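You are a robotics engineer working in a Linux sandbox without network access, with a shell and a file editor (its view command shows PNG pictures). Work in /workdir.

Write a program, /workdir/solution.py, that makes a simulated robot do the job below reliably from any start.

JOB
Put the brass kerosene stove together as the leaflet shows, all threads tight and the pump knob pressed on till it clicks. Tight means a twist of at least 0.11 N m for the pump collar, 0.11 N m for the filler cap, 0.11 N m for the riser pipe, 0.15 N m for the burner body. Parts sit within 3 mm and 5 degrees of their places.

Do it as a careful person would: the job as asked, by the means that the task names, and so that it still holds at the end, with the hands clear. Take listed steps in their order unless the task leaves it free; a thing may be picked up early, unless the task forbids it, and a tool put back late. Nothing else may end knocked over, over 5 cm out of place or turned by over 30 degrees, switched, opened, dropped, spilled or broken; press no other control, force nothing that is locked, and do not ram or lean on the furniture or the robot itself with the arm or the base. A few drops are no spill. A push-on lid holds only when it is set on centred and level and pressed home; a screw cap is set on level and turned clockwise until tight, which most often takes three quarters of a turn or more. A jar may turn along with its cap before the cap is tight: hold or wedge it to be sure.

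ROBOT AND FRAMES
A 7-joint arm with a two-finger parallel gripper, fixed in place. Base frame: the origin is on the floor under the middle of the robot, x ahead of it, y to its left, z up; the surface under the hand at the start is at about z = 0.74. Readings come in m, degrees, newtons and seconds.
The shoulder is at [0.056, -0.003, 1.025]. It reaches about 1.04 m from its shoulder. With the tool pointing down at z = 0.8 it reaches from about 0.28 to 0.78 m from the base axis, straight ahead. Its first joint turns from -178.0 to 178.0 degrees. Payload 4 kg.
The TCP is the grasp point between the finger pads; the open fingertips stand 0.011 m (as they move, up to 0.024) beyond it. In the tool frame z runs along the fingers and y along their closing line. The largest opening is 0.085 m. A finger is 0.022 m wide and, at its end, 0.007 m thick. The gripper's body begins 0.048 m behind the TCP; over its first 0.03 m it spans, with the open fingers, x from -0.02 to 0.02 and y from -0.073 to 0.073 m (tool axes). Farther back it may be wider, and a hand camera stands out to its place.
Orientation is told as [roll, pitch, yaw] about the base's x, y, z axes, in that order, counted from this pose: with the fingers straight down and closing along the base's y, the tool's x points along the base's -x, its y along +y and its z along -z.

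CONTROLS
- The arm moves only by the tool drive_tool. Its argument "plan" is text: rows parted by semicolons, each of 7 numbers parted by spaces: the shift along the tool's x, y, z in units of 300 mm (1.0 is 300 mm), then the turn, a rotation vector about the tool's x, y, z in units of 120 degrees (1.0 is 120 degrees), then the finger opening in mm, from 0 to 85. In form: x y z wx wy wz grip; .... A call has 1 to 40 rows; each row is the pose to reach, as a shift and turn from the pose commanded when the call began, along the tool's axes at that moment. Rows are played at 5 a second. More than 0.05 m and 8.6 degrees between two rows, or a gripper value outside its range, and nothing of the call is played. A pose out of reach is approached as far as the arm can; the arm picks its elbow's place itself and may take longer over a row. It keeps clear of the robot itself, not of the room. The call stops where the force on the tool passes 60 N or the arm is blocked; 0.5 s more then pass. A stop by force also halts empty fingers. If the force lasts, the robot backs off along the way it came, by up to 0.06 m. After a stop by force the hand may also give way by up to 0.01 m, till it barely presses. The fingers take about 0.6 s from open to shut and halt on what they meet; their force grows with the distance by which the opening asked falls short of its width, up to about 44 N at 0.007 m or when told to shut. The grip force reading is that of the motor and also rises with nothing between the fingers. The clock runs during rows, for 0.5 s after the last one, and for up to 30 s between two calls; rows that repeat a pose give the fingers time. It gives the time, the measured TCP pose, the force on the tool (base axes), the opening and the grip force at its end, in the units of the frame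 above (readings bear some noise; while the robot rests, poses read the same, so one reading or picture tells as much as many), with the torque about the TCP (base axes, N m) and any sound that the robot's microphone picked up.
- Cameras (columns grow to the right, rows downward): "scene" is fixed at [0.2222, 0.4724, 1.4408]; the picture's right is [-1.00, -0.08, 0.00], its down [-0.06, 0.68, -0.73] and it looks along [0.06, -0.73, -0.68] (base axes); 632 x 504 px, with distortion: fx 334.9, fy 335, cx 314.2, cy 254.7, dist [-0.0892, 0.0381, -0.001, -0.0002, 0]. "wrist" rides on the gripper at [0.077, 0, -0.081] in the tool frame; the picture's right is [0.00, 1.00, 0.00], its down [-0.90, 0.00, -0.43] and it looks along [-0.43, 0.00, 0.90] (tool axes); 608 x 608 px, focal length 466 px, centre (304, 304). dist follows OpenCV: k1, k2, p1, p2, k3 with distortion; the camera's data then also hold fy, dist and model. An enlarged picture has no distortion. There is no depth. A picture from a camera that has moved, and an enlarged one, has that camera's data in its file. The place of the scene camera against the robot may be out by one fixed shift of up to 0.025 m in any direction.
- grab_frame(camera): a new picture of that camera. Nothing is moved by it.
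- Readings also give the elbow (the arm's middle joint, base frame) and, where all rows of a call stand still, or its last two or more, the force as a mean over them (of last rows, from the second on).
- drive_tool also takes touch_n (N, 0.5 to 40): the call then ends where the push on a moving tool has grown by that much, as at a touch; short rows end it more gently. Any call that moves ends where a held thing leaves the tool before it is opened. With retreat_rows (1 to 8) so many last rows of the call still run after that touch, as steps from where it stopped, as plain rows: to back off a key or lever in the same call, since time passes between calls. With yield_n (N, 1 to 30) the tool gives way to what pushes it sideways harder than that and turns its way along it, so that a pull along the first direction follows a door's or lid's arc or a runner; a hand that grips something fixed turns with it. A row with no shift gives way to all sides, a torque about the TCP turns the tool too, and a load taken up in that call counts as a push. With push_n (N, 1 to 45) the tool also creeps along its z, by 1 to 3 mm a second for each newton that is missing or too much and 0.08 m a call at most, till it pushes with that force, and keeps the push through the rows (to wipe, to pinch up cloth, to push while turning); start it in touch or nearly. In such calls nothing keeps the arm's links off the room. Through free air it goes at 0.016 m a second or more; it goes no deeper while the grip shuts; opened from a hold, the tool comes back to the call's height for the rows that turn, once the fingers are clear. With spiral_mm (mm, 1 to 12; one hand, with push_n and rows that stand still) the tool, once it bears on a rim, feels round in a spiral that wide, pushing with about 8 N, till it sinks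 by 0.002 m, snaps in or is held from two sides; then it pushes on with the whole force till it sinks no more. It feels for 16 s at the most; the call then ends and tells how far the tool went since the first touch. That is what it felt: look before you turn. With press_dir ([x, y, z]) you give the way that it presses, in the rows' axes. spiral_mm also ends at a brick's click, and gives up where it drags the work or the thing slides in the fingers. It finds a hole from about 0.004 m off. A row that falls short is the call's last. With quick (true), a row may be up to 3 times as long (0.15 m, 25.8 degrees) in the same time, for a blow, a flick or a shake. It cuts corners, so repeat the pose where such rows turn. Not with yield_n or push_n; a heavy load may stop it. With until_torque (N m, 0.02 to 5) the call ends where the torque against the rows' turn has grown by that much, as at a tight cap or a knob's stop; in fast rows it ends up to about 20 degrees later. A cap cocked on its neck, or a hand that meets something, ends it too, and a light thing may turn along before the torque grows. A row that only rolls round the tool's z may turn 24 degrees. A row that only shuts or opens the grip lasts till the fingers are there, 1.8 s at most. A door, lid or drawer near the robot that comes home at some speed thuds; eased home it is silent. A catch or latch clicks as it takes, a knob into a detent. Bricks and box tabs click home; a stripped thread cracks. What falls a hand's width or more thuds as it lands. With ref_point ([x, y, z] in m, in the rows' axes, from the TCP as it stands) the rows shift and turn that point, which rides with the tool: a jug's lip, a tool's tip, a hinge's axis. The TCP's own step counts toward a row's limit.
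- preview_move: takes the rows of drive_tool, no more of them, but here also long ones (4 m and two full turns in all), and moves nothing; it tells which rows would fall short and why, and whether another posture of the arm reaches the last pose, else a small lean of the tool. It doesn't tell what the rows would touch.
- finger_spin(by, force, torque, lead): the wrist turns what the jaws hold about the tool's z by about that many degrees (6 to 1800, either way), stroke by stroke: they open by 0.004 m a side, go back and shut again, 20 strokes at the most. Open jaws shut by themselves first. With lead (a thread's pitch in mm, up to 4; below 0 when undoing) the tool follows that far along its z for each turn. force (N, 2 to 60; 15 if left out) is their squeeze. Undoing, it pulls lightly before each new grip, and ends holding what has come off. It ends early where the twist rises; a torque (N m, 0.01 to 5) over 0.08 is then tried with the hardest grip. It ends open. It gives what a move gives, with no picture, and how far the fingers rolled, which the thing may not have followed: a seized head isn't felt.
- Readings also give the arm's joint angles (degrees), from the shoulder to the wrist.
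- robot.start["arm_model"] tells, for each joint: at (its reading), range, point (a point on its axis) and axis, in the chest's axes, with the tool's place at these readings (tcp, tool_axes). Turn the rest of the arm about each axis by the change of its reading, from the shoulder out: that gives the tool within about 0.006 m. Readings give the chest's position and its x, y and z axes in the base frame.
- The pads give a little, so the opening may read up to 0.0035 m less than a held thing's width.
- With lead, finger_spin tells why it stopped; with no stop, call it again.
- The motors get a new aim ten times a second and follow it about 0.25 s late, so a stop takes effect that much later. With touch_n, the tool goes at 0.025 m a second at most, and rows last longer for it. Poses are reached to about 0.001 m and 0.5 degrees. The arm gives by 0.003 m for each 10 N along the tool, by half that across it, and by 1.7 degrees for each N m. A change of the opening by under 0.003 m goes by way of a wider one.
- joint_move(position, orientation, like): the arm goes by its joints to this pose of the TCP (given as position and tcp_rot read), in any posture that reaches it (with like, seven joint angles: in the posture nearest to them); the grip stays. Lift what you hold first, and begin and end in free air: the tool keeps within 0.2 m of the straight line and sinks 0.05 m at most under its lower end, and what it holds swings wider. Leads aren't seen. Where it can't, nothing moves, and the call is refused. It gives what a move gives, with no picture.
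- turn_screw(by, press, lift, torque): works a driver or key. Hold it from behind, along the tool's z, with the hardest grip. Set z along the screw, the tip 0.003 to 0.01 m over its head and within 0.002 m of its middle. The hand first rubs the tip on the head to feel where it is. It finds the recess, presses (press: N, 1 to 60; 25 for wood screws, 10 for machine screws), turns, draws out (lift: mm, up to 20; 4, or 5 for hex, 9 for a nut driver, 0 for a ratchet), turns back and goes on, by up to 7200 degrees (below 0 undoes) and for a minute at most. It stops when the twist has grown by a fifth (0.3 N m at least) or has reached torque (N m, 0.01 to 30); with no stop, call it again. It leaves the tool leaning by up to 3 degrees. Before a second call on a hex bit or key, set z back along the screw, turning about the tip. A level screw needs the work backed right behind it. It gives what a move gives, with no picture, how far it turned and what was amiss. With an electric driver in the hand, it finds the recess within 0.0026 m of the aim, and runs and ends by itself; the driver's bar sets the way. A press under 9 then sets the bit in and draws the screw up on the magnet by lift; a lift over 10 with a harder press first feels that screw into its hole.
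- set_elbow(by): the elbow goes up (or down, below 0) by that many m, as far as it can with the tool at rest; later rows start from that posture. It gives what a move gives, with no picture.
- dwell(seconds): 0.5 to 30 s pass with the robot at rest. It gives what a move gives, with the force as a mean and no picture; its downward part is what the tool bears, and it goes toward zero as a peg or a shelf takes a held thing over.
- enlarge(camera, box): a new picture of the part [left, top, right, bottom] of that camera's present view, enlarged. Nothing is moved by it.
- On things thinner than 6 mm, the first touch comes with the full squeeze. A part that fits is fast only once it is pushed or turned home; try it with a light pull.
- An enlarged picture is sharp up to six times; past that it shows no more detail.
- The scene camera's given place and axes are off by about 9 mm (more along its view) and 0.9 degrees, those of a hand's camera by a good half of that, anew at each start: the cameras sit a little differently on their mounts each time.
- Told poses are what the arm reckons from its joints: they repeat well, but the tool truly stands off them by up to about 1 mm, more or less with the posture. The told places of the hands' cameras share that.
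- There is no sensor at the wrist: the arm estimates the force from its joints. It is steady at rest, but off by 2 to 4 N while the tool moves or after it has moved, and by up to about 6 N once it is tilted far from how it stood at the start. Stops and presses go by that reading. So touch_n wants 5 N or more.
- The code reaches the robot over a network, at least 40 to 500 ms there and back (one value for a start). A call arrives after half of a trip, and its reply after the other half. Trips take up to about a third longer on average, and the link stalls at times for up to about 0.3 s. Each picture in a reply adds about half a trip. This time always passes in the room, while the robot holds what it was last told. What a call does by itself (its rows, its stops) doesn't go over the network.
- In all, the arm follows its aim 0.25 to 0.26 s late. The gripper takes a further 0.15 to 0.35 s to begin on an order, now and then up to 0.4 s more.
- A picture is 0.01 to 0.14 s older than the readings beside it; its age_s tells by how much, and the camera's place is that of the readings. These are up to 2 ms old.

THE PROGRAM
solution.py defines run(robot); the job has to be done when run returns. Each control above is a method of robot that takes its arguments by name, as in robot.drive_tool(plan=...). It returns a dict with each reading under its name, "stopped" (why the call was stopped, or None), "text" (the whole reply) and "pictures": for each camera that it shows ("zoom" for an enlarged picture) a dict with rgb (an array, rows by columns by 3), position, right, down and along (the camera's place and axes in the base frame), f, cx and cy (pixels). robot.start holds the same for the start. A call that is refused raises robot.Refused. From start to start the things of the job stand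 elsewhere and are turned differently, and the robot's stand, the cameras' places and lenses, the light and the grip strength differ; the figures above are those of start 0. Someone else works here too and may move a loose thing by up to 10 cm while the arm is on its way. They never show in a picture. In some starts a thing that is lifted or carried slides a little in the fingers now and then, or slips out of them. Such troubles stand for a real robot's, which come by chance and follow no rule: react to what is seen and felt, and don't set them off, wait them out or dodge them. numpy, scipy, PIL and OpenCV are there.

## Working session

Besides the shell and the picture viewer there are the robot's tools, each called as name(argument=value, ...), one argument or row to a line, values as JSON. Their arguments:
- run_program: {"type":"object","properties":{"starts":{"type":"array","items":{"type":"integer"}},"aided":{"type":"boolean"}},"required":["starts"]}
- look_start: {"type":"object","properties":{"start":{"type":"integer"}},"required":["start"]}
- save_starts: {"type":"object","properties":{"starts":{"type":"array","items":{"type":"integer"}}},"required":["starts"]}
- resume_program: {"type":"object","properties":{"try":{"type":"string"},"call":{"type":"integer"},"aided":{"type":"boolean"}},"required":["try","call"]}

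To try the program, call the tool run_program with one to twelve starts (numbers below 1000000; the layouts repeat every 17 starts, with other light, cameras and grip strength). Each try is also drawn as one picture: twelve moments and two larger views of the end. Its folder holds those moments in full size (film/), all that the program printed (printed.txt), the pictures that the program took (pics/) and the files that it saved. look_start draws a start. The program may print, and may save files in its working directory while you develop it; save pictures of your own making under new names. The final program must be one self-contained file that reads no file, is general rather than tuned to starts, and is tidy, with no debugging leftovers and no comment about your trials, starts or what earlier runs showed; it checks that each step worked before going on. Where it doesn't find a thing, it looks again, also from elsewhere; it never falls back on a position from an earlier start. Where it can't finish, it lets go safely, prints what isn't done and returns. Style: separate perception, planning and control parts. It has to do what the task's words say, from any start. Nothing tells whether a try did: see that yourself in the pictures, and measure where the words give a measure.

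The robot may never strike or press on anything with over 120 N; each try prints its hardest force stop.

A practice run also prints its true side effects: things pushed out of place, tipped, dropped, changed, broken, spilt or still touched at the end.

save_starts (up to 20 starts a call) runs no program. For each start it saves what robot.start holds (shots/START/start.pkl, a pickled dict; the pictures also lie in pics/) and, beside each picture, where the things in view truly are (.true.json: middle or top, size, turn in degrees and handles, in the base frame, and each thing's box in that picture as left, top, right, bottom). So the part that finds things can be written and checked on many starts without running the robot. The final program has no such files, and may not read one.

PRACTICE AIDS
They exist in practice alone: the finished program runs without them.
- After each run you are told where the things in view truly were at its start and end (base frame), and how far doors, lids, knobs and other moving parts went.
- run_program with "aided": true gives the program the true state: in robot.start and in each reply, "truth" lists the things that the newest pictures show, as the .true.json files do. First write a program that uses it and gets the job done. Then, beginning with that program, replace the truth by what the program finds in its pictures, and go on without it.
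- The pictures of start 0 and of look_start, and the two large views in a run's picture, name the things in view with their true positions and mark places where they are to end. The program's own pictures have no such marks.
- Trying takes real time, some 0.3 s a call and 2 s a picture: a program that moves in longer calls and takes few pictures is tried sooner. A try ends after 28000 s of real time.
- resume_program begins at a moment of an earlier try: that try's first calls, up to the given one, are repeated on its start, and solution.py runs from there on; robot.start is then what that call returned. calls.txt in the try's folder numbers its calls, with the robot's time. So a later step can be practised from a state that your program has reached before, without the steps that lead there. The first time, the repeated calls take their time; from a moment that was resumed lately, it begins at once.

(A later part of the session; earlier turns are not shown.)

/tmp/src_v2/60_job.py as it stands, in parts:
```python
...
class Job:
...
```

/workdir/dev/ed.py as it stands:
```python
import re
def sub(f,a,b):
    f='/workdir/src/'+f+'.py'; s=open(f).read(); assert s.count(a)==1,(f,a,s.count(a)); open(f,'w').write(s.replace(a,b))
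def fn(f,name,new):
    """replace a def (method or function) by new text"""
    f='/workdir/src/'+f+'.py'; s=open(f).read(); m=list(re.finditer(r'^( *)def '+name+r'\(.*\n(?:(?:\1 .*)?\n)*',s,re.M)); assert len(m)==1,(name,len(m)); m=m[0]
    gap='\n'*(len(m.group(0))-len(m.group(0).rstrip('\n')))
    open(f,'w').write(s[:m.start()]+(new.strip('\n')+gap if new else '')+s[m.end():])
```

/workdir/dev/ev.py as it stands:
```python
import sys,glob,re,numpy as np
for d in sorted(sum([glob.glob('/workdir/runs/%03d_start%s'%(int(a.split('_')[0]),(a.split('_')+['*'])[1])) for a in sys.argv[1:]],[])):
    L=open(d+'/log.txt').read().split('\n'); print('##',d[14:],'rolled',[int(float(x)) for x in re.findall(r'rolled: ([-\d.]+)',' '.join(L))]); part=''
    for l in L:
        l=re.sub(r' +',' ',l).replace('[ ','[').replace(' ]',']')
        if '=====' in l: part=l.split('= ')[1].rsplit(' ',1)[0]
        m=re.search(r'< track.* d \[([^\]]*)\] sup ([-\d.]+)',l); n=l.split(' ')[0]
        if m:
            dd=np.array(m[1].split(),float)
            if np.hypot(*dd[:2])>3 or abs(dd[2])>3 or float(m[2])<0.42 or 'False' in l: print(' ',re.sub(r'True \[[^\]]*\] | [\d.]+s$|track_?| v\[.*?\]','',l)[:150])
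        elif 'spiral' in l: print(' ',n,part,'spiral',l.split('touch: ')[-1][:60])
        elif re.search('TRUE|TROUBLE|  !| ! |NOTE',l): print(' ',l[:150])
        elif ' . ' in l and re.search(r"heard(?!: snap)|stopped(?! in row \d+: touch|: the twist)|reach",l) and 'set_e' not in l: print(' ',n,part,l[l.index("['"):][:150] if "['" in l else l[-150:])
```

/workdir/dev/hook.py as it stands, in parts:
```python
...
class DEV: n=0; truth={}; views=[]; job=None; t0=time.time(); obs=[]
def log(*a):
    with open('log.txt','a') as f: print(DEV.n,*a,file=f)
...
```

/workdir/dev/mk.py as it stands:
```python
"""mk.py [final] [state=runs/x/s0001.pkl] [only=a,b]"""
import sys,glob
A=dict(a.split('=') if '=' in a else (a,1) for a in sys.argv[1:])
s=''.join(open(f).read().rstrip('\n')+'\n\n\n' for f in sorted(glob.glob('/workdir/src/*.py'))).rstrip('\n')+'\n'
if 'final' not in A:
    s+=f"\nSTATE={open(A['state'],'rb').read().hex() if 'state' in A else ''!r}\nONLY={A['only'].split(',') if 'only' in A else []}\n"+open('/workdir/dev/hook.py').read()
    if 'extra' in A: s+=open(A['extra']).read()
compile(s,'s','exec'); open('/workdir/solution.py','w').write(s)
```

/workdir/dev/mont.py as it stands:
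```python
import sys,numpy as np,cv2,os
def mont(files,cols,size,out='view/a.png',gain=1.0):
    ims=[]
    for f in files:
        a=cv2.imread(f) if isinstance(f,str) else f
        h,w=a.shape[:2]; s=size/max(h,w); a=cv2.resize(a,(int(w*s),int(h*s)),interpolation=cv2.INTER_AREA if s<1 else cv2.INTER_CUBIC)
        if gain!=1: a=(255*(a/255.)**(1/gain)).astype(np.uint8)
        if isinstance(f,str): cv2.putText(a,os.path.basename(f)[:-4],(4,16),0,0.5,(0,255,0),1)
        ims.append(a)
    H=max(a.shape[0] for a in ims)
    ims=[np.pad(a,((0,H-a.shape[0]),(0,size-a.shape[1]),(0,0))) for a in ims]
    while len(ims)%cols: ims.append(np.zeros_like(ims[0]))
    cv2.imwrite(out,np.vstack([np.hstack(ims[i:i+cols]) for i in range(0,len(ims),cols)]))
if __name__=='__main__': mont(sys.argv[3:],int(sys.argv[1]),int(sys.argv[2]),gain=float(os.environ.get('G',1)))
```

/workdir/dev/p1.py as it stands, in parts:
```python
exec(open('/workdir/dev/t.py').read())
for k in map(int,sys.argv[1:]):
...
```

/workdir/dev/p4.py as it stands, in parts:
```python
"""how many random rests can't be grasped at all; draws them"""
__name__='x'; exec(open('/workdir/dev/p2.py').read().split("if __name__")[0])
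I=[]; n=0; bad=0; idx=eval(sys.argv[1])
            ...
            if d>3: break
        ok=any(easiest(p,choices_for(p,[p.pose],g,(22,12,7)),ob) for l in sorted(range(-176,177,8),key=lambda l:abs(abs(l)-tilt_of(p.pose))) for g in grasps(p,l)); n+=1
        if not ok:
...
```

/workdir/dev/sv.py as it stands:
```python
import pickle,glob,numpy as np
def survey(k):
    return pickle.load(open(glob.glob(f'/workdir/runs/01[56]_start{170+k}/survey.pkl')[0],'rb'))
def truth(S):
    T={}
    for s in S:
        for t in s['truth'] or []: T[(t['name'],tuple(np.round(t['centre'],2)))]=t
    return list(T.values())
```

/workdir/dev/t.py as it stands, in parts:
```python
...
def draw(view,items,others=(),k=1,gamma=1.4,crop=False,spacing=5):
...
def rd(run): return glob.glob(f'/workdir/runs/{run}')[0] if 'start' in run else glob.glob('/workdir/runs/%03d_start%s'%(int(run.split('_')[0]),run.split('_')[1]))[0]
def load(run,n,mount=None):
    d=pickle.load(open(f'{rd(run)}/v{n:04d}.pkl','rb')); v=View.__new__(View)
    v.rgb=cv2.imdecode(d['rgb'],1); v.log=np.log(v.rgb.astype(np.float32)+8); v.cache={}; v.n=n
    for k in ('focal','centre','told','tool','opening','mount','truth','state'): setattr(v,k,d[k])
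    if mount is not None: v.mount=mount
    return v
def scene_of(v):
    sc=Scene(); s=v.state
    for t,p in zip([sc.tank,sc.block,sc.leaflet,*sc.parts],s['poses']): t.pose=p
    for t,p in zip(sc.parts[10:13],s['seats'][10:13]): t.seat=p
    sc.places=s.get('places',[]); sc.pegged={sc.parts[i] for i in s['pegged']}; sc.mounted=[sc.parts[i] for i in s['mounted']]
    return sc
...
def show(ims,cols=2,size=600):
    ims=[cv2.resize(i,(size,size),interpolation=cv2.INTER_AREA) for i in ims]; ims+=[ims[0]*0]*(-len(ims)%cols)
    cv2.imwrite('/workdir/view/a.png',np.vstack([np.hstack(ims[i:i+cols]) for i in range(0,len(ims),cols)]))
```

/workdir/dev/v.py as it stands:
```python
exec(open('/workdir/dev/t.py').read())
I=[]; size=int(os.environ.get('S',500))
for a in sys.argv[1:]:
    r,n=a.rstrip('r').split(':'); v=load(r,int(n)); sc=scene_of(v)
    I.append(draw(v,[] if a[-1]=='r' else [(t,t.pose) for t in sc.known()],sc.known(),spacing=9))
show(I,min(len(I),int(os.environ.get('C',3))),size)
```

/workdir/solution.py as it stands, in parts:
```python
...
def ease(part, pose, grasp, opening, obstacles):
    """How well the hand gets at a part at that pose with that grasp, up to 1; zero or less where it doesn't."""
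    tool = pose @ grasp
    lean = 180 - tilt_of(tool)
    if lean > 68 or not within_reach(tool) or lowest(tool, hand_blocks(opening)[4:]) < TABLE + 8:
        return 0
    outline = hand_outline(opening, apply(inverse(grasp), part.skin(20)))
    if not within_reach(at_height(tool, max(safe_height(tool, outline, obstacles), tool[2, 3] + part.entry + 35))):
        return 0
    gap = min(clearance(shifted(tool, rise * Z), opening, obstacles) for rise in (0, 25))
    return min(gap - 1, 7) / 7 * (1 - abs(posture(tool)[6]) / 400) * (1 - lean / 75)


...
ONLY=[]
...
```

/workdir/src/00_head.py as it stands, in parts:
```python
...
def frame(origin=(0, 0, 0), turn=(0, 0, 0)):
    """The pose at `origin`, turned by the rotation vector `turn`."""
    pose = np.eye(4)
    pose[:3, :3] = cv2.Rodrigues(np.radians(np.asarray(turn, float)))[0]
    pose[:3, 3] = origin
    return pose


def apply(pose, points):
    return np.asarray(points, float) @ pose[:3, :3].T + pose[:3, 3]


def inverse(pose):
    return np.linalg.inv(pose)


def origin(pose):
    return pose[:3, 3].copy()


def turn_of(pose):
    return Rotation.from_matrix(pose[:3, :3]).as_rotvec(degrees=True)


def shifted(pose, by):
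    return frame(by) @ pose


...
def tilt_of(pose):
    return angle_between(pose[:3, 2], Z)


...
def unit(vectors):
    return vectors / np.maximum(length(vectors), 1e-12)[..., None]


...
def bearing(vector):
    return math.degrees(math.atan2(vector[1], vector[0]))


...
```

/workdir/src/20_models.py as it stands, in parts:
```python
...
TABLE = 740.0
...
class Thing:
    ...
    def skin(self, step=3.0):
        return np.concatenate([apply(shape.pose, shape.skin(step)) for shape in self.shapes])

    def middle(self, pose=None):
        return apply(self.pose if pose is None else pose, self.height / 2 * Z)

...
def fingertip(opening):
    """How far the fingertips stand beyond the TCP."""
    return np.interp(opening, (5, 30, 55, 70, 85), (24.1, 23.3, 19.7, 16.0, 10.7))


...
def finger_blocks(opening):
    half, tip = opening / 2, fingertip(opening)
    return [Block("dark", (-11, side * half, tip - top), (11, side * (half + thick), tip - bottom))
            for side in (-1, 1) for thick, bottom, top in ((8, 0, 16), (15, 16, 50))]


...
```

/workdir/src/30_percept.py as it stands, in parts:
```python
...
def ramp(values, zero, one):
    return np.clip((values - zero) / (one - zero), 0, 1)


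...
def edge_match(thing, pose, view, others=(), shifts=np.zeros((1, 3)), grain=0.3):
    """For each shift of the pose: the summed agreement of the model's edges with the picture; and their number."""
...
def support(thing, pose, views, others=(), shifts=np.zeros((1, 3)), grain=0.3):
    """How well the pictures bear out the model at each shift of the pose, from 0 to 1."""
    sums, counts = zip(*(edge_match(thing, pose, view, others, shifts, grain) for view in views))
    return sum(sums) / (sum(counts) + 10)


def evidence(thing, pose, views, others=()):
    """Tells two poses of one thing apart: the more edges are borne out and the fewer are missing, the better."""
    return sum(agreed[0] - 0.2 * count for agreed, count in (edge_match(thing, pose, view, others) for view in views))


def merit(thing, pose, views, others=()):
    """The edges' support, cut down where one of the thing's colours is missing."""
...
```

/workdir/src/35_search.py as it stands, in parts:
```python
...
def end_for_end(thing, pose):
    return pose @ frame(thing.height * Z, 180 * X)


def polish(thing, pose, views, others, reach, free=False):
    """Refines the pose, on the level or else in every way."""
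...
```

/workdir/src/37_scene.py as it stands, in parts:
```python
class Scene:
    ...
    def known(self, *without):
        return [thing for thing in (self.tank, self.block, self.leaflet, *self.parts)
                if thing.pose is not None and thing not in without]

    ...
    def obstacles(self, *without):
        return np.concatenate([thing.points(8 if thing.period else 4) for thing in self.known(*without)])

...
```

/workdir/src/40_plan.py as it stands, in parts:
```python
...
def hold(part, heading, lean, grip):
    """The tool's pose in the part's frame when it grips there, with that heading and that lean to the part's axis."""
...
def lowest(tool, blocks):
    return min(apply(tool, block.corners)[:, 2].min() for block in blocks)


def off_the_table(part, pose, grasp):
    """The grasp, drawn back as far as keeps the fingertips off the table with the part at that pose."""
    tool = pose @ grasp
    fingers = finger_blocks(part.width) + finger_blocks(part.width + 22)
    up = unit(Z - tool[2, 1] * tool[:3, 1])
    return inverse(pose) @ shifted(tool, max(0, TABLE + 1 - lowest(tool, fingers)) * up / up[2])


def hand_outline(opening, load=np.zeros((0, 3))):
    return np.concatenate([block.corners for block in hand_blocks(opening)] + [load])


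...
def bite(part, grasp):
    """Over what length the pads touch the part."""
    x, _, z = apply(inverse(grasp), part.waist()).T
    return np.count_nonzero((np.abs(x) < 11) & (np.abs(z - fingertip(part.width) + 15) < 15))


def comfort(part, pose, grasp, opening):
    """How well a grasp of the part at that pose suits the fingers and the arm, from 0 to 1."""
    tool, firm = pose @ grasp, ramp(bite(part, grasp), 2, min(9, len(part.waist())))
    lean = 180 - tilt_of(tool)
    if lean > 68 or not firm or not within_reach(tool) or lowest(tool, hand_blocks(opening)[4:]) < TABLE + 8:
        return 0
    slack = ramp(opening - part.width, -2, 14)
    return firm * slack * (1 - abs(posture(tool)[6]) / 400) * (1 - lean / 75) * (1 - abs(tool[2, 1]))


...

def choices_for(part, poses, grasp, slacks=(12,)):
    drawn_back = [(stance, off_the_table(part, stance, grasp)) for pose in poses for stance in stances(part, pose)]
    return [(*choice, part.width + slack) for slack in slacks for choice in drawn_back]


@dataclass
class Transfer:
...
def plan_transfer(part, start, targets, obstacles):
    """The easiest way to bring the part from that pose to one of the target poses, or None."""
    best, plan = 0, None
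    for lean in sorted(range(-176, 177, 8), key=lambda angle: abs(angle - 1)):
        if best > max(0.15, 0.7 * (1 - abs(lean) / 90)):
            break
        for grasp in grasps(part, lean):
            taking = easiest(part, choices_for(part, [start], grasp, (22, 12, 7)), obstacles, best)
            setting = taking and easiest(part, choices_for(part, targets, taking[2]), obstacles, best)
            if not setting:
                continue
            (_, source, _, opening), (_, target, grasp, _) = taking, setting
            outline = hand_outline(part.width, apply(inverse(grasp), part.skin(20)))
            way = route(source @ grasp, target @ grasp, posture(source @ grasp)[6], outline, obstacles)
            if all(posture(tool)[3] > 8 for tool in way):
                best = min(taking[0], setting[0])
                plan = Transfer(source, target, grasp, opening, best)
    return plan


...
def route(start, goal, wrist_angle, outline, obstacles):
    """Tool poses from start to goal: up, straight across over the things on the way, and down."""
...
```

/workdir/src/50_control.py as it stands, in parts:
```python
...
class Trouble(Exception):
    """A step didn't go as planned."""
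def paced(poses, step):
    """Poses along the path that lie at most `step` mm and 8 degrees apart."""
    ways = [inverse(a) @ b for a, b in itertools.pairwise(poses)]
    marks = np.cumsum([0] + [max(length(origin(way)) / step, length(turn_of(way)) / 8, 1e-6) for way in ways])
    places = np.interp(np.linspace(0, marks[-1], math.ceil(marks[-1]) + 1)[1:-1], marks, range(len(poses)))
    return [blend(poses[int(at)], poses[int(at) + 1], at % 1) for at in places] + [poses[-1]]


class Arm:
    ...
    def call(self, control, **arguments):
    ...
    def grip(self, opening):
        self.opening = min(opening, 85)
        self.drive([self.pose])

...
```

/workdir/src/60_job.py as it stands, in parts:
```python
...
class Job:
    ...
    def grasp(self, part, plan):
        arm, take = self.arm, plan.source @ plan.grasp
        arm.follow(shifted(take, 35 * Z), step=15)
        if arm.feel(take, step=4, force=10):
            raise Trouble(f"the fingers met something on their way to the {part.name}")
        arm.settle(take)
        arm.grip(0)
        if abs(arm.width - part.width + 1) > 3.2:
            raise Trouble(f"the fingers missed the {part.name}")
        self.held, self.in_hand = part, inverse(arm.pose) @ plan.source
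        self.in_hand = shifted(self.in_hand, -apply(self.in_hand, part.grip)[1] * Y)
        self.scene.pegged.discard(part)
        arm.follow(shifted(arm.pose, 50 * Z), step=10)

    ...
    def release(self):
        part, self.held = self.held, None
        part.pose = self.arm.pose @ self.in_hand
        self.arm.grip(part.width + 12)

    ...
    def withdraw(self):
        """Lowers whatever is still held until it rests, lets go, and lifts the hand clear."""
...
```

View /workdir/view/a.png

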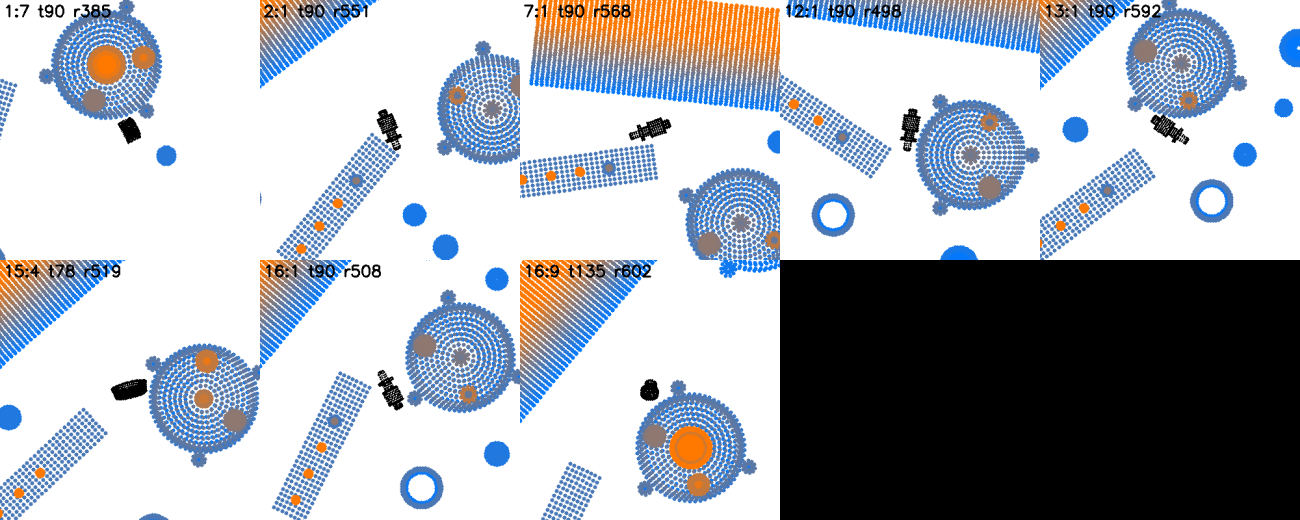

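```bash
cd /workdir && export OMP_NUM_THREADS=1 && cat > /tmp/e.py <<'EOF'
import sys; sys.path.append('/workdir/dev')
from ed import *
fn('40_plan','grasps','''
def hold_by_ends(part, roll, lean):
    """The tool's pose in the part's frame when the fingers close along its axis."""
    beside = frame(part.height / 2 * Z, lean * Z) @ frame(turn=90 * X) @ frame(turn=roll * Z)
    return beside @ frame((7 - fingertip(part.height)) * Z)


def grasps(part, lean):
    """The ways to hold the part with that lean. In the pads' corners, a long part swings unless held by its middle."""
    if part.period or abs(lean) < 28:
        return [hold(part, heading, lean, part.grip) for heading in ((0, 180) if part.period else (0,))]
    if part.height > 100:
        shares = (0.58, 0.7, 0.42) + (0.87, 0.25, 0.07) * (abs(abs(lean) - 90) < 20)
        return [hold(part, 0, lean, share * part.height * Z) for share in shares]
    ways = [hold(part, 0, lean, part.grip - lower * Z) for lower in ((0, 8, 21) if part.slim else (0, 4))]
    if part.height < 70 and part.radius < 20 and 60 < lean < 120:
        ways += [hold_by_ends(part, roll, lean) for roll in (0, 180)]
    return ways


def span(part, grasp):
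    """How far apart the fingers are in that grasp."""
    return part.height if abs(grasp[2, 1]) > 0.7 else part.width
''')
fn('40_plan','off_the_table','''
def off_the_table(pose, grasp, openings):
    """The grasp, drawn back as far as keeps the fingertips off the table with the part at that pose."""
    tool = pose @ grasp
    below = TABLE + 1 - min(lowest(tool, finger_blocks(opening)) for opening in openings)
    up = unit(Z - tool[2, 1] * tool[:3, 1])
    return inverse(pose) @ shifted(tool, max(below, 0) * up / max(up[2], 0.5))
''')
fn('40_plan','choices_for','''
def choices_for(part, poses, grasp, slacks=(12,)):
    width = span(part, grasp)
    return [(stance, off_the_table(stance, grasp, (width, width + slack)), min(width + slack, 85))
            for pose in poses for stance in stances(part, pose) for slack in slacks]
''')
sub('40_plan','np.abs(z - fingertip(part.width) + 15)','np.abs(z - fingertip(span(part, grasp)) + 15)')
sub('40_plan','ramp(opening - part.width, -2, 14)','ramp(opening - span(part, grasp), -2, 14)')
sub('40_plan','outline = hand_outline(part.width, apply','outline = hand_outline(opening, apply')
sub('60_job','abs(arm.width - part.width + 1) > 3.2','abs(arm.width - span(part, plan.grasp) + 1) > 3.2')
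sub('60_job','''        self.held, self.in_hand = part, inverse(arm.pose) @ plan.source
        self.in_hand = shifted(self.in_hand, -apply(self.in_hand, part.grip)[1] * Y)
''','''        centring = -(inverse(arm.pose) @ take)[1, 3] * Y
        self.held, self.in_hand = part, shifted(inverse(arm.pose) @ plan.source, centring)
''')
sub('60_job','self.arm.grip(part.width + 12)','self.arm.grip(span(part, inverse(self.in_hand)) + 12)')
EOF
python3 /tmp/e.py; python3 dev/p4.py "[0,1,3,4,5,6,7,8,9]"; cat > dev/x3.py <<'EOF'

# recovery practice: parts are let go once at a random moment of their carry
import random
DROP=float(os.environ.get('DROP',0.5)); _dropped=set(); _travel=Job.travel
def travel(self,goal):
    part,arm=self.held,self.arm
    if part and part not in _dropped:
        _dropped.add(part)
        if random.random()<DROP:
            outline=hand_outline(arm.width,apply(self.in_hand,part.skin(20)))
            P=paced([arm.pose,*route(arm.pose,goal,arm.joints[6],outline,self.scene.obstacles(part))],25)[:36]; k=random.randrange(int(len(P)*.75)); P=(P+[P[-1]]*4)[:k+4]
            rows=[(*origin(w)/300,*turn_of(w)/120,0 if i<k else part.width+10) for i,w in enumerate(inverse(arm.pose)@P)]
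            arm.call('drive_tool',plan=';'.join(' '.join(f'{x:.6f}' for x in r) for r in rows)); arm.width=0; log('NOTE injected drop',part.name)
            raise Trouble('injected')
    return _travel(self,goal)
Job.travel=travel
_inst=Job.install
def install(self,part):
    try: _inst(self,part)
    except (Trouble,StopIteration) as e:
        log('NOTE GAVE UP',part.name); self.arm.call('grab_frame',camera='scene'); log('NOTE',[(t['centre'],t['tilt']) for t in DEV.truth[part.name]]); self.withdraw(); part.pose=None
        skip={'riser pipe':'spirit cup,burner body,burner thimble,flame cap,wind shield','pump rod':'pump collar,pump knob','spirit cup':'burner body,burner thimble,flame cap,wind shield','burner body':'burner thimble,flame cap','stove leg':'pan ring'}.get(part.name,'').split(',')
        ONLY[:]=[p.name for p in self.scene.parts if p.name not in skip and (not ONLY or p.name in ONLY)]
Job.install=install
_rec=Job.recover; _fails={}
def recover(self,part):
    if _fails.get(part,0)>=1: raise StopIteration
    try: _rec(self,part)
    except Trouble as e:
        _fails[part]=_fails.get(part,0)+("to be seen" in str(e)); raise
Job.recover=recover
EOF
python3 dev/mk.py extra=dev/x3.py; cp -r src /tmp/src_v3
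```

```text
3 153
```

run_program(
  starts=[18,20],
  aided=true,
)

```text
start 18: the program ran to its end; ended at 1556 s after 495 calls; force stops 0; side effects: none; picture: runs/027_start18/film.png
truly, at the start (base frame, m): stove tank middle [0.505, 0.186, 0.803], turned -49.0 degrees; pump rod middle [0.422, 0.379, 0.79], turned -18.0 degrees; spirit cup middle [0.698, 0.139, 0.747], turned -117.0 degrees; burner thimble middle [0.677, 0.042, 0.748], turned 29.0 degrees; flame cap middle [0.364, 0.239, 0.752], turned 64.0 degrees; wind shield middle [0.205, 0.38, 0.765], turned 41.0 degrees; stove leg middle [0.38, 0.393, 0.835], turned -18.0 degrees; stove leg middle [0.337, 0.407, 0.835], turned -18.0 degrees; stove leg middle [0.294, 0.421, 0.835], turned -18.0 degrees; pan ring middle [0.909, 0.088, 0.75], turned 12.0 degrees; filler cap middle [0.543, -0.016, 0.75], turned 78.0 degrees; riser pipe middle [0.465, 0.366, 0.809], turned -18.0 degrees; pump collar middle [0.585, -0.077, 0.748], turned 69.0 degrees; burner body middle [0.721, -0.017, 0.761], turned -19.0 degrees; pump knob middle [0.373, 0.101, 0.753], turned -139.0 degrees; peg block middle [0.38, 0.393, 0.764], turned 162.0 degrees
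truly, at the end (base frame, m): stove tank middle [0.504, 0.186, 0.803], turned -49.0 degrees; spirit cup middle [0.513, 0.193, 0.867], turned -73.0 degrees; flame cap middle [0.513, 0.193, 0.908], turned 46.0 degrees; wind shield middle [0.512, 0.193, 0.895], turned -8.0 degrees; stove leg middle [0.442, 0.131, 0.851], turned -39.0 degrees; stove leg middle [0.602, 0.162, 0.851], turned 76.0 degrees; stove leg middle [0.495, 0.286, 0.851], turned -93.0 degrees; pan ring middle [0.505, 0.186, 0.937], turned -49.0 degrees; filler cap middle [0.458, 0.212, 0.826], turned 112.0 degrees; riser pipe middle [0.513, 0.193, 0.844], turned 34.0 degrees; pump collar middle [0.524, 0.136, 0.863], turned 33.0 degrees; burner body middle [0.513, 0.193, 0.885], turned -20.0 degrees; pump knob middle [0.524, 0.136, 0.9], turned -88.0 degrees; peg block middle [0.38, 0.394, 0.764], turned 163.0 degrees; leaflet middle [0.677, 0.483, 0.873], turned -43.0 degrees
Trouble with the riser pipe: injected.
Trouble with the pump collar: injected.
Trouble with the stove leg: injected.
Trouble with the stove leg: the robot refused drive_tool: row 1 steps farther than a row can; nothing moved.
Trouble with the stove leg: injected.
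Trouble with the stove leg: the hand didn't get there: out of reach.
Trouble with the stove leg: the hand didn't get there: out of reach.
Trouble with the stove leg: the hand didn't get there: out of reach.
Trouble with the stove leg: the hand didn't get there: out of reach.
The stove is put together.

start 20: the program ran to its end; ended at 1652 s after 563 calls; force stops 0; side effects: stove shield was dropped, not set down; stove riser was dropped, not set down; stove leg was dropped, not set down; picture: runs/027_start20/film.png
truly, at the start (base frame, m): stove tank middle [0.504, -0.101, 0.803], turned 39.0 degrees; pump rod middle [0.475, 0.141, 0.79], turned -96.0 degrees; spirit cup middle [0.419, -0.284, 0.747], turned -80.0 degrees; burner thimble middle [0.316, -0.185, 0.748], turned 3.0 degrees; flame cap middle [0.556, 0.185, 0.752], turned 128.0 degrees; wind shield middle [0.38, 0.273, 0.765], turned -85.0 degrees; stove leg middle [0.479, 0.185, 0.835], turned -96.0 degrees; stove leg middle [0.484, 0.23, 0.835], turned -96.0 degrees; stove leg middle [0.489, 0.275, 0.835], turned -96.0 degrees; pan ring middle [0.644, -0.427, 0.75], turned 163.0 degrees; filler cap middle [0.34, -0.333, 0.75], turned 55.0 degrees; riser pipe middle [0.47, 0.096, 0.809], turned -96.0 degrees; pump collar middle [0.42, -0.371, 0.748], turned 126.0 degrees; burner body middle [0.346, -0.435, 0.761], turned 173.0 degrees; pump knob middle [0.28, -0.034, 0.753], turned -12.0 degrees
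truly, at the end (base frame, m): stove tank middle [0.505, -0.101, 0.803], turned 39.0 degrees; pump rod middle [0.564, 0.138, 0.747], turned 16.0 degrees; spirit cup middle [0.498, -0.093, 0.867], turned -53.0 degrees; flame cap middle [0.498, -0.093, 0.908], turned 96.0 degrees; wind shield middle [0.498, -0.093, 0.895], turned -57.0 degrees; stove leg middle [0.512, 0.024, 0.785], turned -134.0 degrees; stove leg middle [0.484, 0.231, 0.835], turned -87.0 degrees; stove leg middle [0.404, -0.107, 0.851], turned -151.0 degrees; pan ring middle [0.644, -0.427, 0.75], turned 163.0 degrees; filler cap middle [0.476, -0.146, 0.826], turned 86.0 degrees; riser pipe middle [0.497, -0.092, 0.844], turned 97.0 degrees; pump collar middle [0.42, -0.371, 0.748], turned 126.0 degrees; burner body middle [0.497, -0.092, 0.885], turned -162.0 degrees; pump knob middle [0.28, -0.034, 0.753], turned -12.0 degrees; peg block middle [0.479, 0.186, 0.764], turned 84.0 degrees
Trouble with the riser pipe: injected.
Trouble with the pump rod: injected.
Trouble with the pump rod: the pump rod isn't to be seen.
Trouble with the wind shield: injected.
Trouble with the stove leg: injected.
Trouble with the stove leg: the hand didn't get there: out of reach.
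Trouble with the stove leg: the hand didn't get there: out of reach.
Trouble with the stove leg: the hand didn't get there: out of reach.
Trouble with the stove leg: the hand didn't get there: out of reach.
Trouble with the stove leg: the hand can't get at the stove leg.
Trouble with the stove leg: the hand can't get at the stove leg.
Trouble with the stove leg: the hand can't get at the stove leg.
Trouble with the stove leg: injected.
Trouble with the stove leg: the hand didn't get there: out of reach.
Trouble with the stove leg: the hand didn't get there: out of reach.
Trouble with the stove leg: the hand didn't get there: out of reach.
Trouble with the stove leg: the hand didn't get there: out of reach.
Trouble with the stove leg: the hand didn't get there: out of reach.
Trouble with the stove leg: the hand didn't get there: out of reach.
Trouble with the stove leg: the hand didn't get there: out of reach.
The stove is put together.
```

```bash
cd /workdir && python3 dev/ev.py 27 | grep -v "TROUBLE in \(fetch\|put_on\|insert\|recover\|aim inj\)"; grep -B4 "TROUBLE in [a-z_]* the hand didn't" runs/027_start18/log.txt | cut -c1-230 | head -40
```

```text
## 027_start18 rolled [930, 143, 820, 270, 780, 296, 920, 143]
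  3 ! the robot refused joint_move: it found no way there; nothing moved
  65 TRUE MOVE riser pipe [0.466, 0.366, 0.86] [0.378, 0.31, 0.753] yaw -18.0 -140.0 tilt 92
  65 riser pipe ['heard: thud']
  65 NOTE injected drop riser pipe
  66 TRUE MOVE riser pipe [0.378, 0.31, 0.753] [0.37, 0.302, 0.752] yaw -140.0 -138.0 tilt 89
  131 TRUE MOVE pump collar [0.585, -0.077, 0.798] [0.563, 0.062, 0.755] yaw 69.0 71.0 tilt 90
  131 pump collar ['heard: thud']
  131 NOTE injected drop pump collar
  156 TRUE MOVE pump collar [0.542, -0.017, 0.789] [0.543, -0.017, 0.755] yaw -36.0 -36.0 tilt 92
  178 < seated pump rod False [524.7 135.3 809.] d [0. 0. 0.] sup 0.13 err [1.7 -0.9 -0.] tilt 1.3/1
  274 wind shield spiral [0.0005, 0.0, -0.0039]', 'stopped in row 5: it sank and bear
  320 stove leg ['heard: thud']
  320 NOTE injected drop stove leg
  345 stove leg ['out of reach, approached as far as the arm can: row 26 (row 26: joint 6 at its end (1 is at the shoulder); short by 0.006 m and 6.0 degrees)']
  345 ! the robot refused drive_tool: row 1 steps farther than a row can; nothing moved
  345 TROUBLE in aim the robot refused drive_tool: row 1 steps farther than a row can; nothing moved
  375 stove leg spiral [0.0007, -0.0015, -0.0139]', 'stopped in row 5: it sank and 
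  388 NOTE injected drop stove leg
  408 stove leg ['out of reach, approached as far as the arm can: row 15 (row 15: joint 6 at its end (1 is at the shoulder); short by 0.007 m and 4.0 degrees)']
  408 TROUBLE in look_round the hand didn't get there: out of reach
  408 TROUBLE in look_closely the hand didn't get there: out of reach
  408 TROUBLE in search the hand didn't get there: out of reach
  410 stove leg ['out of reach, approached as far as the arm can: row 1 (row 1: joint 6 at its end (1 is at the shoulder); short by 0.008 m and 0.0 degrees)']
  411 stove leg ['out of reach, approached as far as the arm can: row 1 (row 1: joint 6 at its end (1 is at the shoulder); short by 0.017 m and 4.0 degrees)']
  411 TROUBLE in look_round the hand didn't get there: out of reach
  411 TROUBLE in look_closely the hand didn't get there: out of reach
  411 TROUBLE in search the hand didn't get there: out of reach
  413 stove leg ['out of reach, approached as far as the arm can: row 1 (row 1: joint 6 at its end (1 is at the shoulder); short by 0.008 m and 0.0 degrees)']
  414 stove leg ['out of reach, approached as far as the arm can: row 1 (row 1: joint 6 at its end (1 is at the shoulder); short by 0.008 m and 2.0 degrees)']
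  414 TROUBLE in look_round the hand didn't get there: out of reach
  414 TROUBLE in look_closely the hand didn't get there: out of reach
  414 TROUBLE in search the hand didn't get there: out of reach
  416 stove leg ['out of reach, approached as far as the arm can: row 1 (row 1: joint 6 at its end (1 is at the shoulder); short by 0.005 m and 1.0 degrees)']
  434 stove leg ['out of reach, approached as far as the arm can: row 14 (row 14: joint 6 at its end (1 is at the shoulder); short by 0.014 m and 9.0 degrees)']
  434 TROUBLE in look_round the hand didn't get there: out of reach
  434 TROUBLE in look_closely the hand didn't get there: out of reach
  434 TROUBLE in search the hand didn't get there: out of reach
  436 stove leg ['out of reach, approached as far as the arm can: row 2 (row 2: joint 6 at its end (1 is at the shoulder); short by 0.012 m and 2.0 degrees)']
## 027_start20 rolled [930, 143, 880, 193, 940, 136]
  65 TRUE MOVE riser pipe [0.47, 0.096, 0.86] [0.473, 0.052, 0.769] yaw -96.0 -117.0 tilt 35
  65 riser pipe ['heard: thud']
  65 NOTE injected drop riser pipe
  93 <  riser pipe False [554.1 -83.8 856.] d [0. 0. 0.] sup 0.11 err [80.6 -135.4 55.5] tilt 178.9/35
  134 TRUE MOVE pump rod [0.474, 0.141, 0.84] [0.499, 0.08, 0.783] yaw -96.0 -109.0 tilt 25
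  134 pump rod ['heard: thud']
  134 NOTE injected drop pump rod
  175 TROUBLE in search the pump rod isn't to be seen
  175 NOTE GAVE UP pump rod
  176 NOTE [([0.499, 0.08, 0.783], 25)]
  258 TRUE MOVE wind shield [0.379, 0.274, 0.815] [0.415, 0.232, 0.765] yaw -84.0 -86.0 tilt 0
  258 wind shield ['heard: thud']
  258 NOTE injected drop wind shield
  283 TRUE MOVE wind shield [0.345, -0.248, 0.804] [0.345, -0.247, 0.77] yaw 149.0 150.0 tilt 90
  320 TRUE MOVE pump rod [0.499, 0.08, 0.783] [0.518, 0.131, 0.749] yaw -109.0 11.0 tilt 92
  320 stove leg ['heard: thud']
  320 NOTE injected drop stove leg
  321 TRUE MOVE pump rod [0.518, 0.131, 0.749] [0.564, 0.138, 0.747] yaw 11.0 16.0 tilt 91
  354 stove leg ['out of reach, approached as far as the arm can: row 14 (row 14: joint 6 at its end (1 is at the shoulder); short by 0.007 m and 2.0 degrees)']
  354 TROUBLE in look_round the hand didn't get there: out of reach
  354 TROUBLE in search the hand didn't get there: out of reach
  356 stove leg ['out of reach, approached as far as the arm can: row 1 (row 1: joint 6 at its end (1 is at the shoulder); short by 0.01 m and 0.0 degrees)']
  387 stove leg ['out of reach, approached as far as the arm can: row 14 (row 14: joint 6 at its end (1 is at the shoulder); short by 0.004 m and 2.0 degrees)']
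  387 TROUBLE in look_round the hand didn't get there: out of reach
  387 TROUBLE in search the hand didn't get there: out of reach
  389 stove leg ['out of reach, approached as far as the arm can: row 1 (row 1: joint 6 at its end (1 is at the shoulder); short by 0.01 m and 0.0 degrees)']
  420 stove leg ['out of reach, approached as far as the arm can: row 14 (row 14: joint 6 at its end (1 is at the shoulder); short by 0.006 m and 2.0 degrees)']
  420 TROUBLE in look_round the hand didn't get there: out of reach
  420 TROUBLE in search the hand didn't get there: out of reach
  422 stove leg ['out of reach, approached as far as the arm can: row 1 (row 1: joint 6 at its end (1 is at the shoulder); short by 0.01 m and 0.0 degrees)']
  453 stove leg ['out of reach, approached as far as the arm can: row 14 (row 14: joint 6 at its end (1 is at the shoulder); short by 0.011 m and 4.0 degrees)']
  453 TROUBLE in look_round the hand didn't get there: out of reach
  453 TROUBLE in search the hand didn't get there: out of reach
  455 stove leg ['out of reach, approached as far as the arm can: row 1 (row 1: joint 6 at its end (1 is at the shoulder); short by 0.01 m and 0.0 degrees)']
  481 TROUBLE in approach the hand can't get at the stove leg
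  490 TROUBLE in approach the hand can't get at the stove leg
  498 TROUBLE in approach the hand can't get at the stove leg
  498 NOTE GAVE UP stove leg
  499 NOTE [([0.512, 0.024, 0.785], 62), ([0.484, 0.231, 0.835], 0), ([0.489, 0.275, 0.835], 0)]
  508 NOTE injected drop stove leg
  514 stove leg ['out of reach, approached as far as the arm can: row 7 (row 7: joint 6 at its end (1 is at the shoulder); short by 0.006 m and 6.0 degrees)']
  514 TROUBLE in look_round the hand didn't get there: out of reach
  514 TROUBLE in look_closely the hand didn't get there: out of reach
  514 TROUBLE in search the hand didn't get there: out of reach
  516 stove leg ['out of reach, approached as far as the arm can: row 1 (row 1: joint 6 at its end (1 is at the shoulder); short by 0.01 m and 0.0 degrees)']
  519 stove leg ['out of reach, approached as far as the arm can: row 8 (row 8: joint 6 at its end (1 is at the shoulder); short by 0.008 m and 8.0 degrees)']
  519 TROUBLE in look_round the hand didn't get there: out of reach
  519 TROUBLE in look_closely the hand didn't get there: out of reach
  519 TROUBLE in search the hand didn't get there: out of reach
  521 stove leg ['out of reach, approached as far as the arm can: row 1 (row 1: joint 6 at its end (1 is at the shoulder); short by 0.01 m and 0.0 degrees)']
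  524 stove leg ['out of reach, approached as far as the arm can: row 8 (row 8: joint 6 at its end (1 is at the shoulder); short by 0.006 m and 6.0 degrees)']
  524 TROUBLE in look_round the hand didn't get there: out of reach
  524 TROUBLE in look_closely the hand didn't get there: out of reach
  524 TROUBLE in search the hand didn't get there: out of reach
  526 stove leg ['out of reach, approached as far as the arm can: row 1 (row 1: joint 6 at its end (1 is at the shoulder); short by 0.01 m and 0.0 degrees)']
  529 stove leg ['out of reach, approached as far as the arm can: row 8 (row 8: joint 6 at its end (1 is at the shoulder); short by 0.006 m and 6.0 degrees)']
  529 TROUBLE in look_round the hand didn't get there: out of reach
  529 TROUBLE in look_closely the hand didn't get there: out of reach
  529 TROUBLE in search the hand didn't get there: out of reach
  531 stove leg ['out of reach, approached as far as the arm can: row 1 (row 1: joint 6 at its end (1 is at the shoulder); short by 0.009 m and 1.0 degrees)']
  534 stove leg ['out of reach, approached as far as the arm can: row 8 (row 8: joint 6 at its end (1 is at the shoulder); short by 0.005 m and 5.0 degrees)']
  534 TROUBLE in look_round the hand didn't get there: out of reach
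  534 TROUBLE in look_closely the hand didn't get there: out of reach
  534 TROUBLE in search the hand didn't get there: out of reach
  536 stove leg ['out of reach, approached as far as the arm can: row 1 (row 1: joint 6 at its end (1 is at the shoulder); short by 0.01 m and 0.0 degrees)']
  539 stove leg ['out of reach, approached as far as the arm can: row 9 (row 9: joint 6 at its end (1 is at the shoulder); short by 0.009 m and 9.0 degrees)']
  539 TROUBLE in look_round the hand didn't get there: out of reach
  539 TROUBLE in look_closely the hand didn't get there: out of reach
  539 TROUBLE in search the hand didn't get there: out of reach
  541 stove leg ['out of reach, approached as far as the arm can: row 1 (row 1: joint 6 at its end (1 is at the shoulder); short by 0.009 m and 1.0 degrees)']
  544 stove leg ['out of reach, approached as far as the arm can: row 9 (row 9: joint 6 at its end (1 is at the shoulder); short by 0.008 m and 8.0 degrees)']
  544 TROUBLE in look_round the hand didn't get there: out of reach
  544 TROUBLE in look_closely the hand didn't get there: out of reach
  544 TROUBLE in search the hand didn't get there: out of reach
  544 NOTE GAVE UP stove leg
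  545 NOTE [([0.512, 0.024, 0.785], 62), ([0.484, 0.231, 0.835], 0), ([0.489, 0.275, 0.835], 0)]
404 > look_round 
405    . drive  1326.4 [ 390.2  344.4 1031.8] [  0.1  25.4 174.3] F [-0.1  0.  -1.7] w 29.6 j [ 13. -74.] 
406    . drive  1328.8 [389.2 348.2 922.6] [  0.2  29.9 141.3] F [-0.6  0.6 -1.5] w 29.6 j [  20. -110.] 
408    . drive  1333.4 [ 485.2  371.2 1027.3] [  -0.1  -16.8 -141.8] F [-1.7 -0.4  1.2] w 29.6 j [10. -0.] ['out of reach, approached as far as the arm can: row 15 (row 15: joint 6 at its end (1 is at the shoulder); short by 0.007
408 TROUBLE in look_round the hand didn't get there: out of reach
408 TROUBLE in look_closely the hand didn't get there: out of reach
408 TROUBLE in search the hand didn't get there: out of reach
408 TROUBLE in recover the hand didn't get there: out of reach
--
410 > colour_maps stove leg
410 > look_closely stove leg
410 > look_round 
411    . drive  1337.1 [ 485.8  366.  1041.3] [  -0.3  -15.7 -144.3] F [-1.5 -1.6  0.7] w 37.7 j [ 0. -5.] ['out of reach, approached as far as the arm can: row 1 (row 1: joint 6 at its end (1 is at the shoulder); short by 0.017 m
411 TROUBLE in look_round the hand didn't get there: out of reach
411 TROUBLE in look_closely the hand didn't get there: out of reach
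411 TROUBLE in search the hand didn't get there: out of reach
411 TROUBLE in recover the hand didn't get there: out of reach
--
413 > colour_maps stove leg
413 > look_closely stove leg
413 > look_round 
414    . drive  1340.6 [ 486.2  360.2 1058. ] [  -0.4  -14.7 -147. ] F [-2.2  0.4 -0.2] w 45.6 j [-8. -9.] ['out of reach, approached as far as the arm can: row 1 (row 1: joint 6 at its end (1 is at the shoulder); short by 0.008 m
414 TROUBLE in look_round the hand didn't get there: out of reach
414 TROUBLE in look_closely the hand didn't get there: out of reach
414 TROUBLE in search the hand didn't get there: out of reach
414 TROUBLE in recover the hand didn't get there: out of reach
--
430 > look_round 
431    . drive  1400.3 [ 406.4  331.2 1062.4] [  0.   16.6 173.3] F [-0.8  0.2 -1.3] w 53.7 j [ 20. -58.] 
432    . drive  1402.8 [409.1 332.3 948.8] [  0.   19.9 141.6] F [-1.1 -0.9 -0.6] w 53.7 j [ 27. -92.] 
434    . drive  1407.2 [ 478.5  371.7 1049. ] [   0.3  -15.1 -147.4] F [-1.2 -0.3  0.2] w 53.7 j [-3. -9.] ['out of reach, approached as far as the arm can: row 14 (row 14: joint 6 at its end (1 is at the shoulder); short by 0.014
434 TROUBLE in look_round the hand didn't get there: out of reach
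434 TROUBLE in look_closely the hand didn't get there: out of reach
434 TROUBLE in search the hand didn't get there: out of reach
434 TROUBLE in recover the hand didn't get there: out of reach
```

```bash
cd /workdir && export OMP_NUM_THREADS=1 && grep -h "make_out" runs/027_start*/log.txt | sed 's/  */ /g; s/\[[^]]*\] d \[[^]]*\]//' | cut -c1-130; S=450 C=4 python3 dev/v.py 27_20:$(ls runs/027_start20/v013[5-9].pkl runs/027_start20/v014*.pkl | head -2 | tail -1 | grep -o 'v[0-9]*' | tail -1 | tr -d v)r 27_20:$(grep "make_out wind" runs/027_start20/log.txt | head -1 | cut -d' ' -f1)r 27_20:479 27_18:178
```

```text
82 < make_out riser pipe True  err [ 1.1 -0.2 0.5] tilt 88.5/89 5.1s
147 < make_out pump collar True  err [ 0.6 -0.9 0.1] tilt 90.0/90 5.0s
164 < make_out pump collar True  err [ 0.4 -0.9 0.2] tilt 90.0/90 4.6s
336 < make_out stove leg True  err [1.2 0.9 2.7] tilt 88.1/90 2.7s
356 < make_out stove leg True  err [0.2 0. 2.6] tilt 88.1/90 1.9s
397 < make_out stove leg False  err [ 49.2 -40.1 157.6] tilt 0.3/68 2.9s
422 < make_out stove leg False  err [ 49.2 -40.1 157.6] tilt 0.3/68 2.9s
442 < make_out stove leg False  err [ 49.2 -40.1 157.6] tilt 0.3/68 2.9s
457 < make_out stove leg True  err [ 0.8 -0.7 -0.3] tilt 67.7/68 2.5s
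83 < make_out riser pipe False  err [ 2. -44. 137.8] tilt 0.3/35 3.9s
90 < make_out riser pipe True  err [ 80.6 -135.4 55.5] tilt 178.9/35 5.4s
107 < make_out riser pipe True  err [-0.6 -0.6 -0.4] tilt 34.5/35 4.2s
274 < make_out wind shield True  err [-0.7 -0.1 0.2] tilt 179.7/0 5.4s
293 < make_out wind shield True  err [-0.8 -0.1 -0.5] tilt 89.9/90 7.9s
338 < make_out stove leg False  err [ 0.9 -24.8 242.8] tilt 0.6/62 1.8s
344 < make_out stove leg False  err [ 0.9 -24.8 242.8] tilt 0.6/62 1.8s
351 < make_out stove leg False  err [ 0.9 -24.8 242.8] tilt 0.6/62 1.8s
370 < make_out stove leg False  err [ 0.9 -24.8 242.8] tilt 0.6/62 1.7s
377 < make_out stove leg False  err [ 0.9 -24.8 242.8] tilt 0.6/62 1.7s
384 < make_out stove leg False  err [ 0.9 -24.8 242.8] tilt 0.6/62 1.6s
405 < make_out stove leg False  err [ 0.9 -24.8 242.8] tilt 0.6/62 1.7s
411 < make_out stove leg False  err [ 0.9 -24.8 242.8] tilt 0.6/62 1.7s
417 < make_out stove leg False  err [ 0.9 -24.8 242.8] tilt 0.6/62 1.8s
438 < make_out stove leg False  err [ 0.9 -24.8 242.8] tilt 0.6/62 1.8s
444 < make_out stove leg False  err [ 0.9 -24.8 242.8] tilt 0.6/62 1.7s
450 < make_out stove leg False  err [ 0.9 -24.8 242.8] tilt 0.6/62 1.8s
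469 < make_out stove leg False  err [ 0.9 -24.8 242.8] tilt 0.6/62 1.8s
475 < make_out stove leg False  err [ 0.9 -24.8 242.8] tilt 0.6/62 1.7s
481 < make_out stove leg True  err [ 183.9 -108.5 -40. ] tilt 90.2/62 1.6s
490 < make_out stove leg True  err [ 183.6 -109.2 -40.1] tilt 90.1/62 1.6s
498 < make_out stove leg True  err [ 183.8 -108.9 -39.4] tilt 90.6/62 1.7s
```

View /workdir/view/a.png

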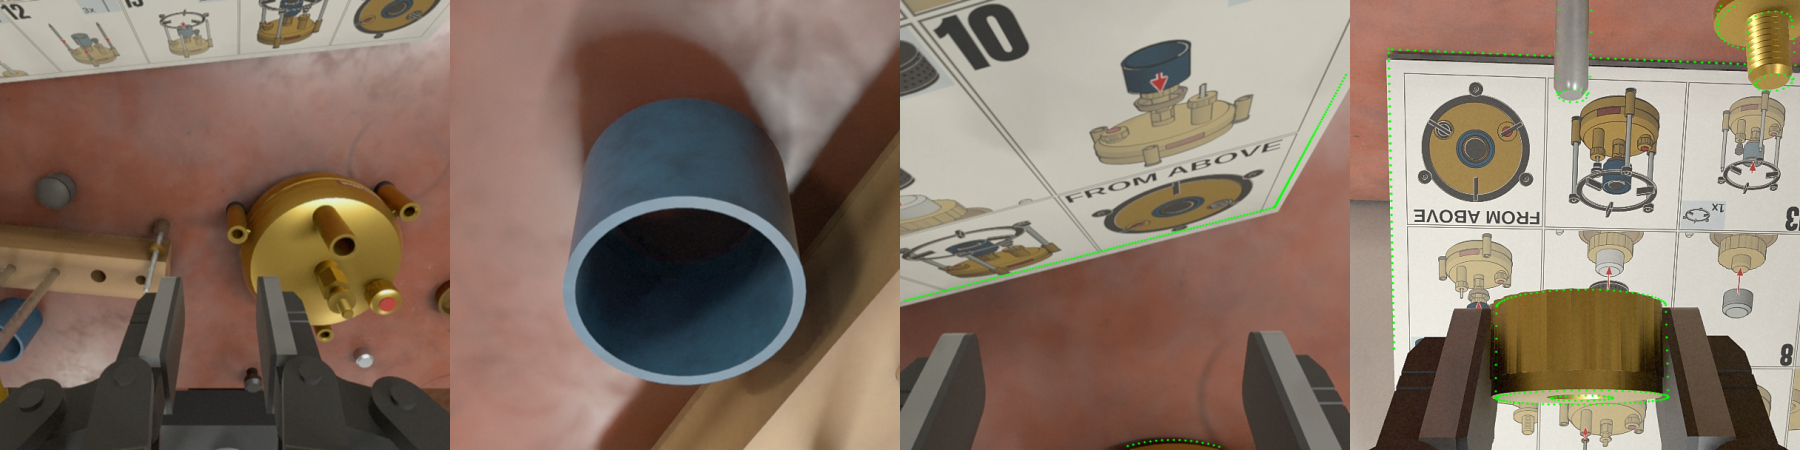

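```bash
cd /workdir && export OMP_NUM_THREADS=1 && cat > /tmp/q.py <<'EOF'
exec(open('/workdir/dev/t.py').read())
def case(run,n,i):
    d=rd(run); ns=sorted(int(f[-8:-4]) for f in glob.glob(d+'/v*.pkl')); V=[load(run,m) for m in [m for m in ns if m<=n][-3:]]
    sc=scene_of(load(run,[m for m in ns if m>n][0])); return V,sc,sc.parts[i]
for run,n,i in (('27_20',90,1),('27_20',481,10),('27_20',274,8),('27_18',336,10),('27_18',356,10)):
    V,sc,p=case(run,n,i); ot=sc.known(p)
    if i==10 and tilt_of(p.pose)<10: p=sc.parts[11]
    ot=sc.known(p); print(run,n,p.name,[v.n for v in V],'merit %.2f'%merit(p,p.pose,V,ot),[round(float(support(p,p.pose,[v],ot)[0]),2) for v in V],tilt_of(p.pose),p.middle())
    for T in (p.pose,end_for_end(p,p.pose)):
        T=polish(p,T,V,ot,1,True); print('   ',round(tilt_of(T),1),p.middle(T),[(round(float(a[0])),c) for a,c in (edge_match(p,T,v,ot) for v in V)],round(evidence(p,T,V,ot)))
    if i==10:
        T=frame(p.middle()*(1,1,0)+745*Z,bearing(p.pose[:3,2])*Z)@frame(turn=90*Y)@frame(-89*Z); T=polish(p,T,V,ot,1.5); print('  flat',round(evidence(p,T,V,ot)))
        if n==336: show([draw(v,[(p,T)],crop=True,k=2) for v in V],3,550)
EOF
python3 /tmp/q.py
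```

```text
27_20 90 riser pipe [86, 88, 90] merit 0.36 [0.33, 0.33, 0.36] 178.87176881776682 [553.58 -83.44 824.52]
    179.0 [553.49 -83.46 824.38] [(50, 148), (44, 129), (65, 168)] 70
    1.0 [553.25 -83.26 823.94] [(9, 132), (14, 131), (32, 141)] -25
27_20 481 stove leg [477, 479, 481] merit 0.40 [0.32, 0.44, 0.28] 90.20345177333206 [695.9  -84.55 745.03]
    90.1 [695.89 -84.62 745.65] [(18, 45), (22, 40), (14, 41)] 29
    89.9 [695.81 -84.86 745.39] [(13, 48), (15, 40), (12, 41)] 15
  flat 28
27_20 274 wind shield [268, 272, 274] merit 0.57 [0.68, 0.53, 0.58] 179.66717621239872 [414.33 231.93 765.18]
    179.6 [414.34 231.91 765.57] [(200, 285), (722, 1335), (606, 1037)] 996
    0.8 [414.26 231.73 765.45] [(158, 230), (666, 1215), (574, 798)] 949
27_18 336 stove leg [332, 334, 336] merit 0.43 [0.25, 0.62, 0.33] 88.10155326323849 [388.21 304.89 747.65]
    88.1 [388.21 304.89 747.32] [(26, 99), (56, 83), (20, 51)] 55
    91.9 [388.03 304.81 747.32] [(19, 85), (30, 83), (12, 66)] 14
  flat 58
27_18 356 stove leg [352, 354, 356] merit 0.29 [0.26, 0.22, 0.32] 88.13944806518589 [542.17 -18.95 747.6 ]
    89.5 [542.48 -19.12 747.6 ] [(23, 65), (20, 73), (27, 72)] 29
    92.1 [542.55 -18.59 747.42] [(8, 53), (22, 71), (18, 82)] 7
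  flat 59
```

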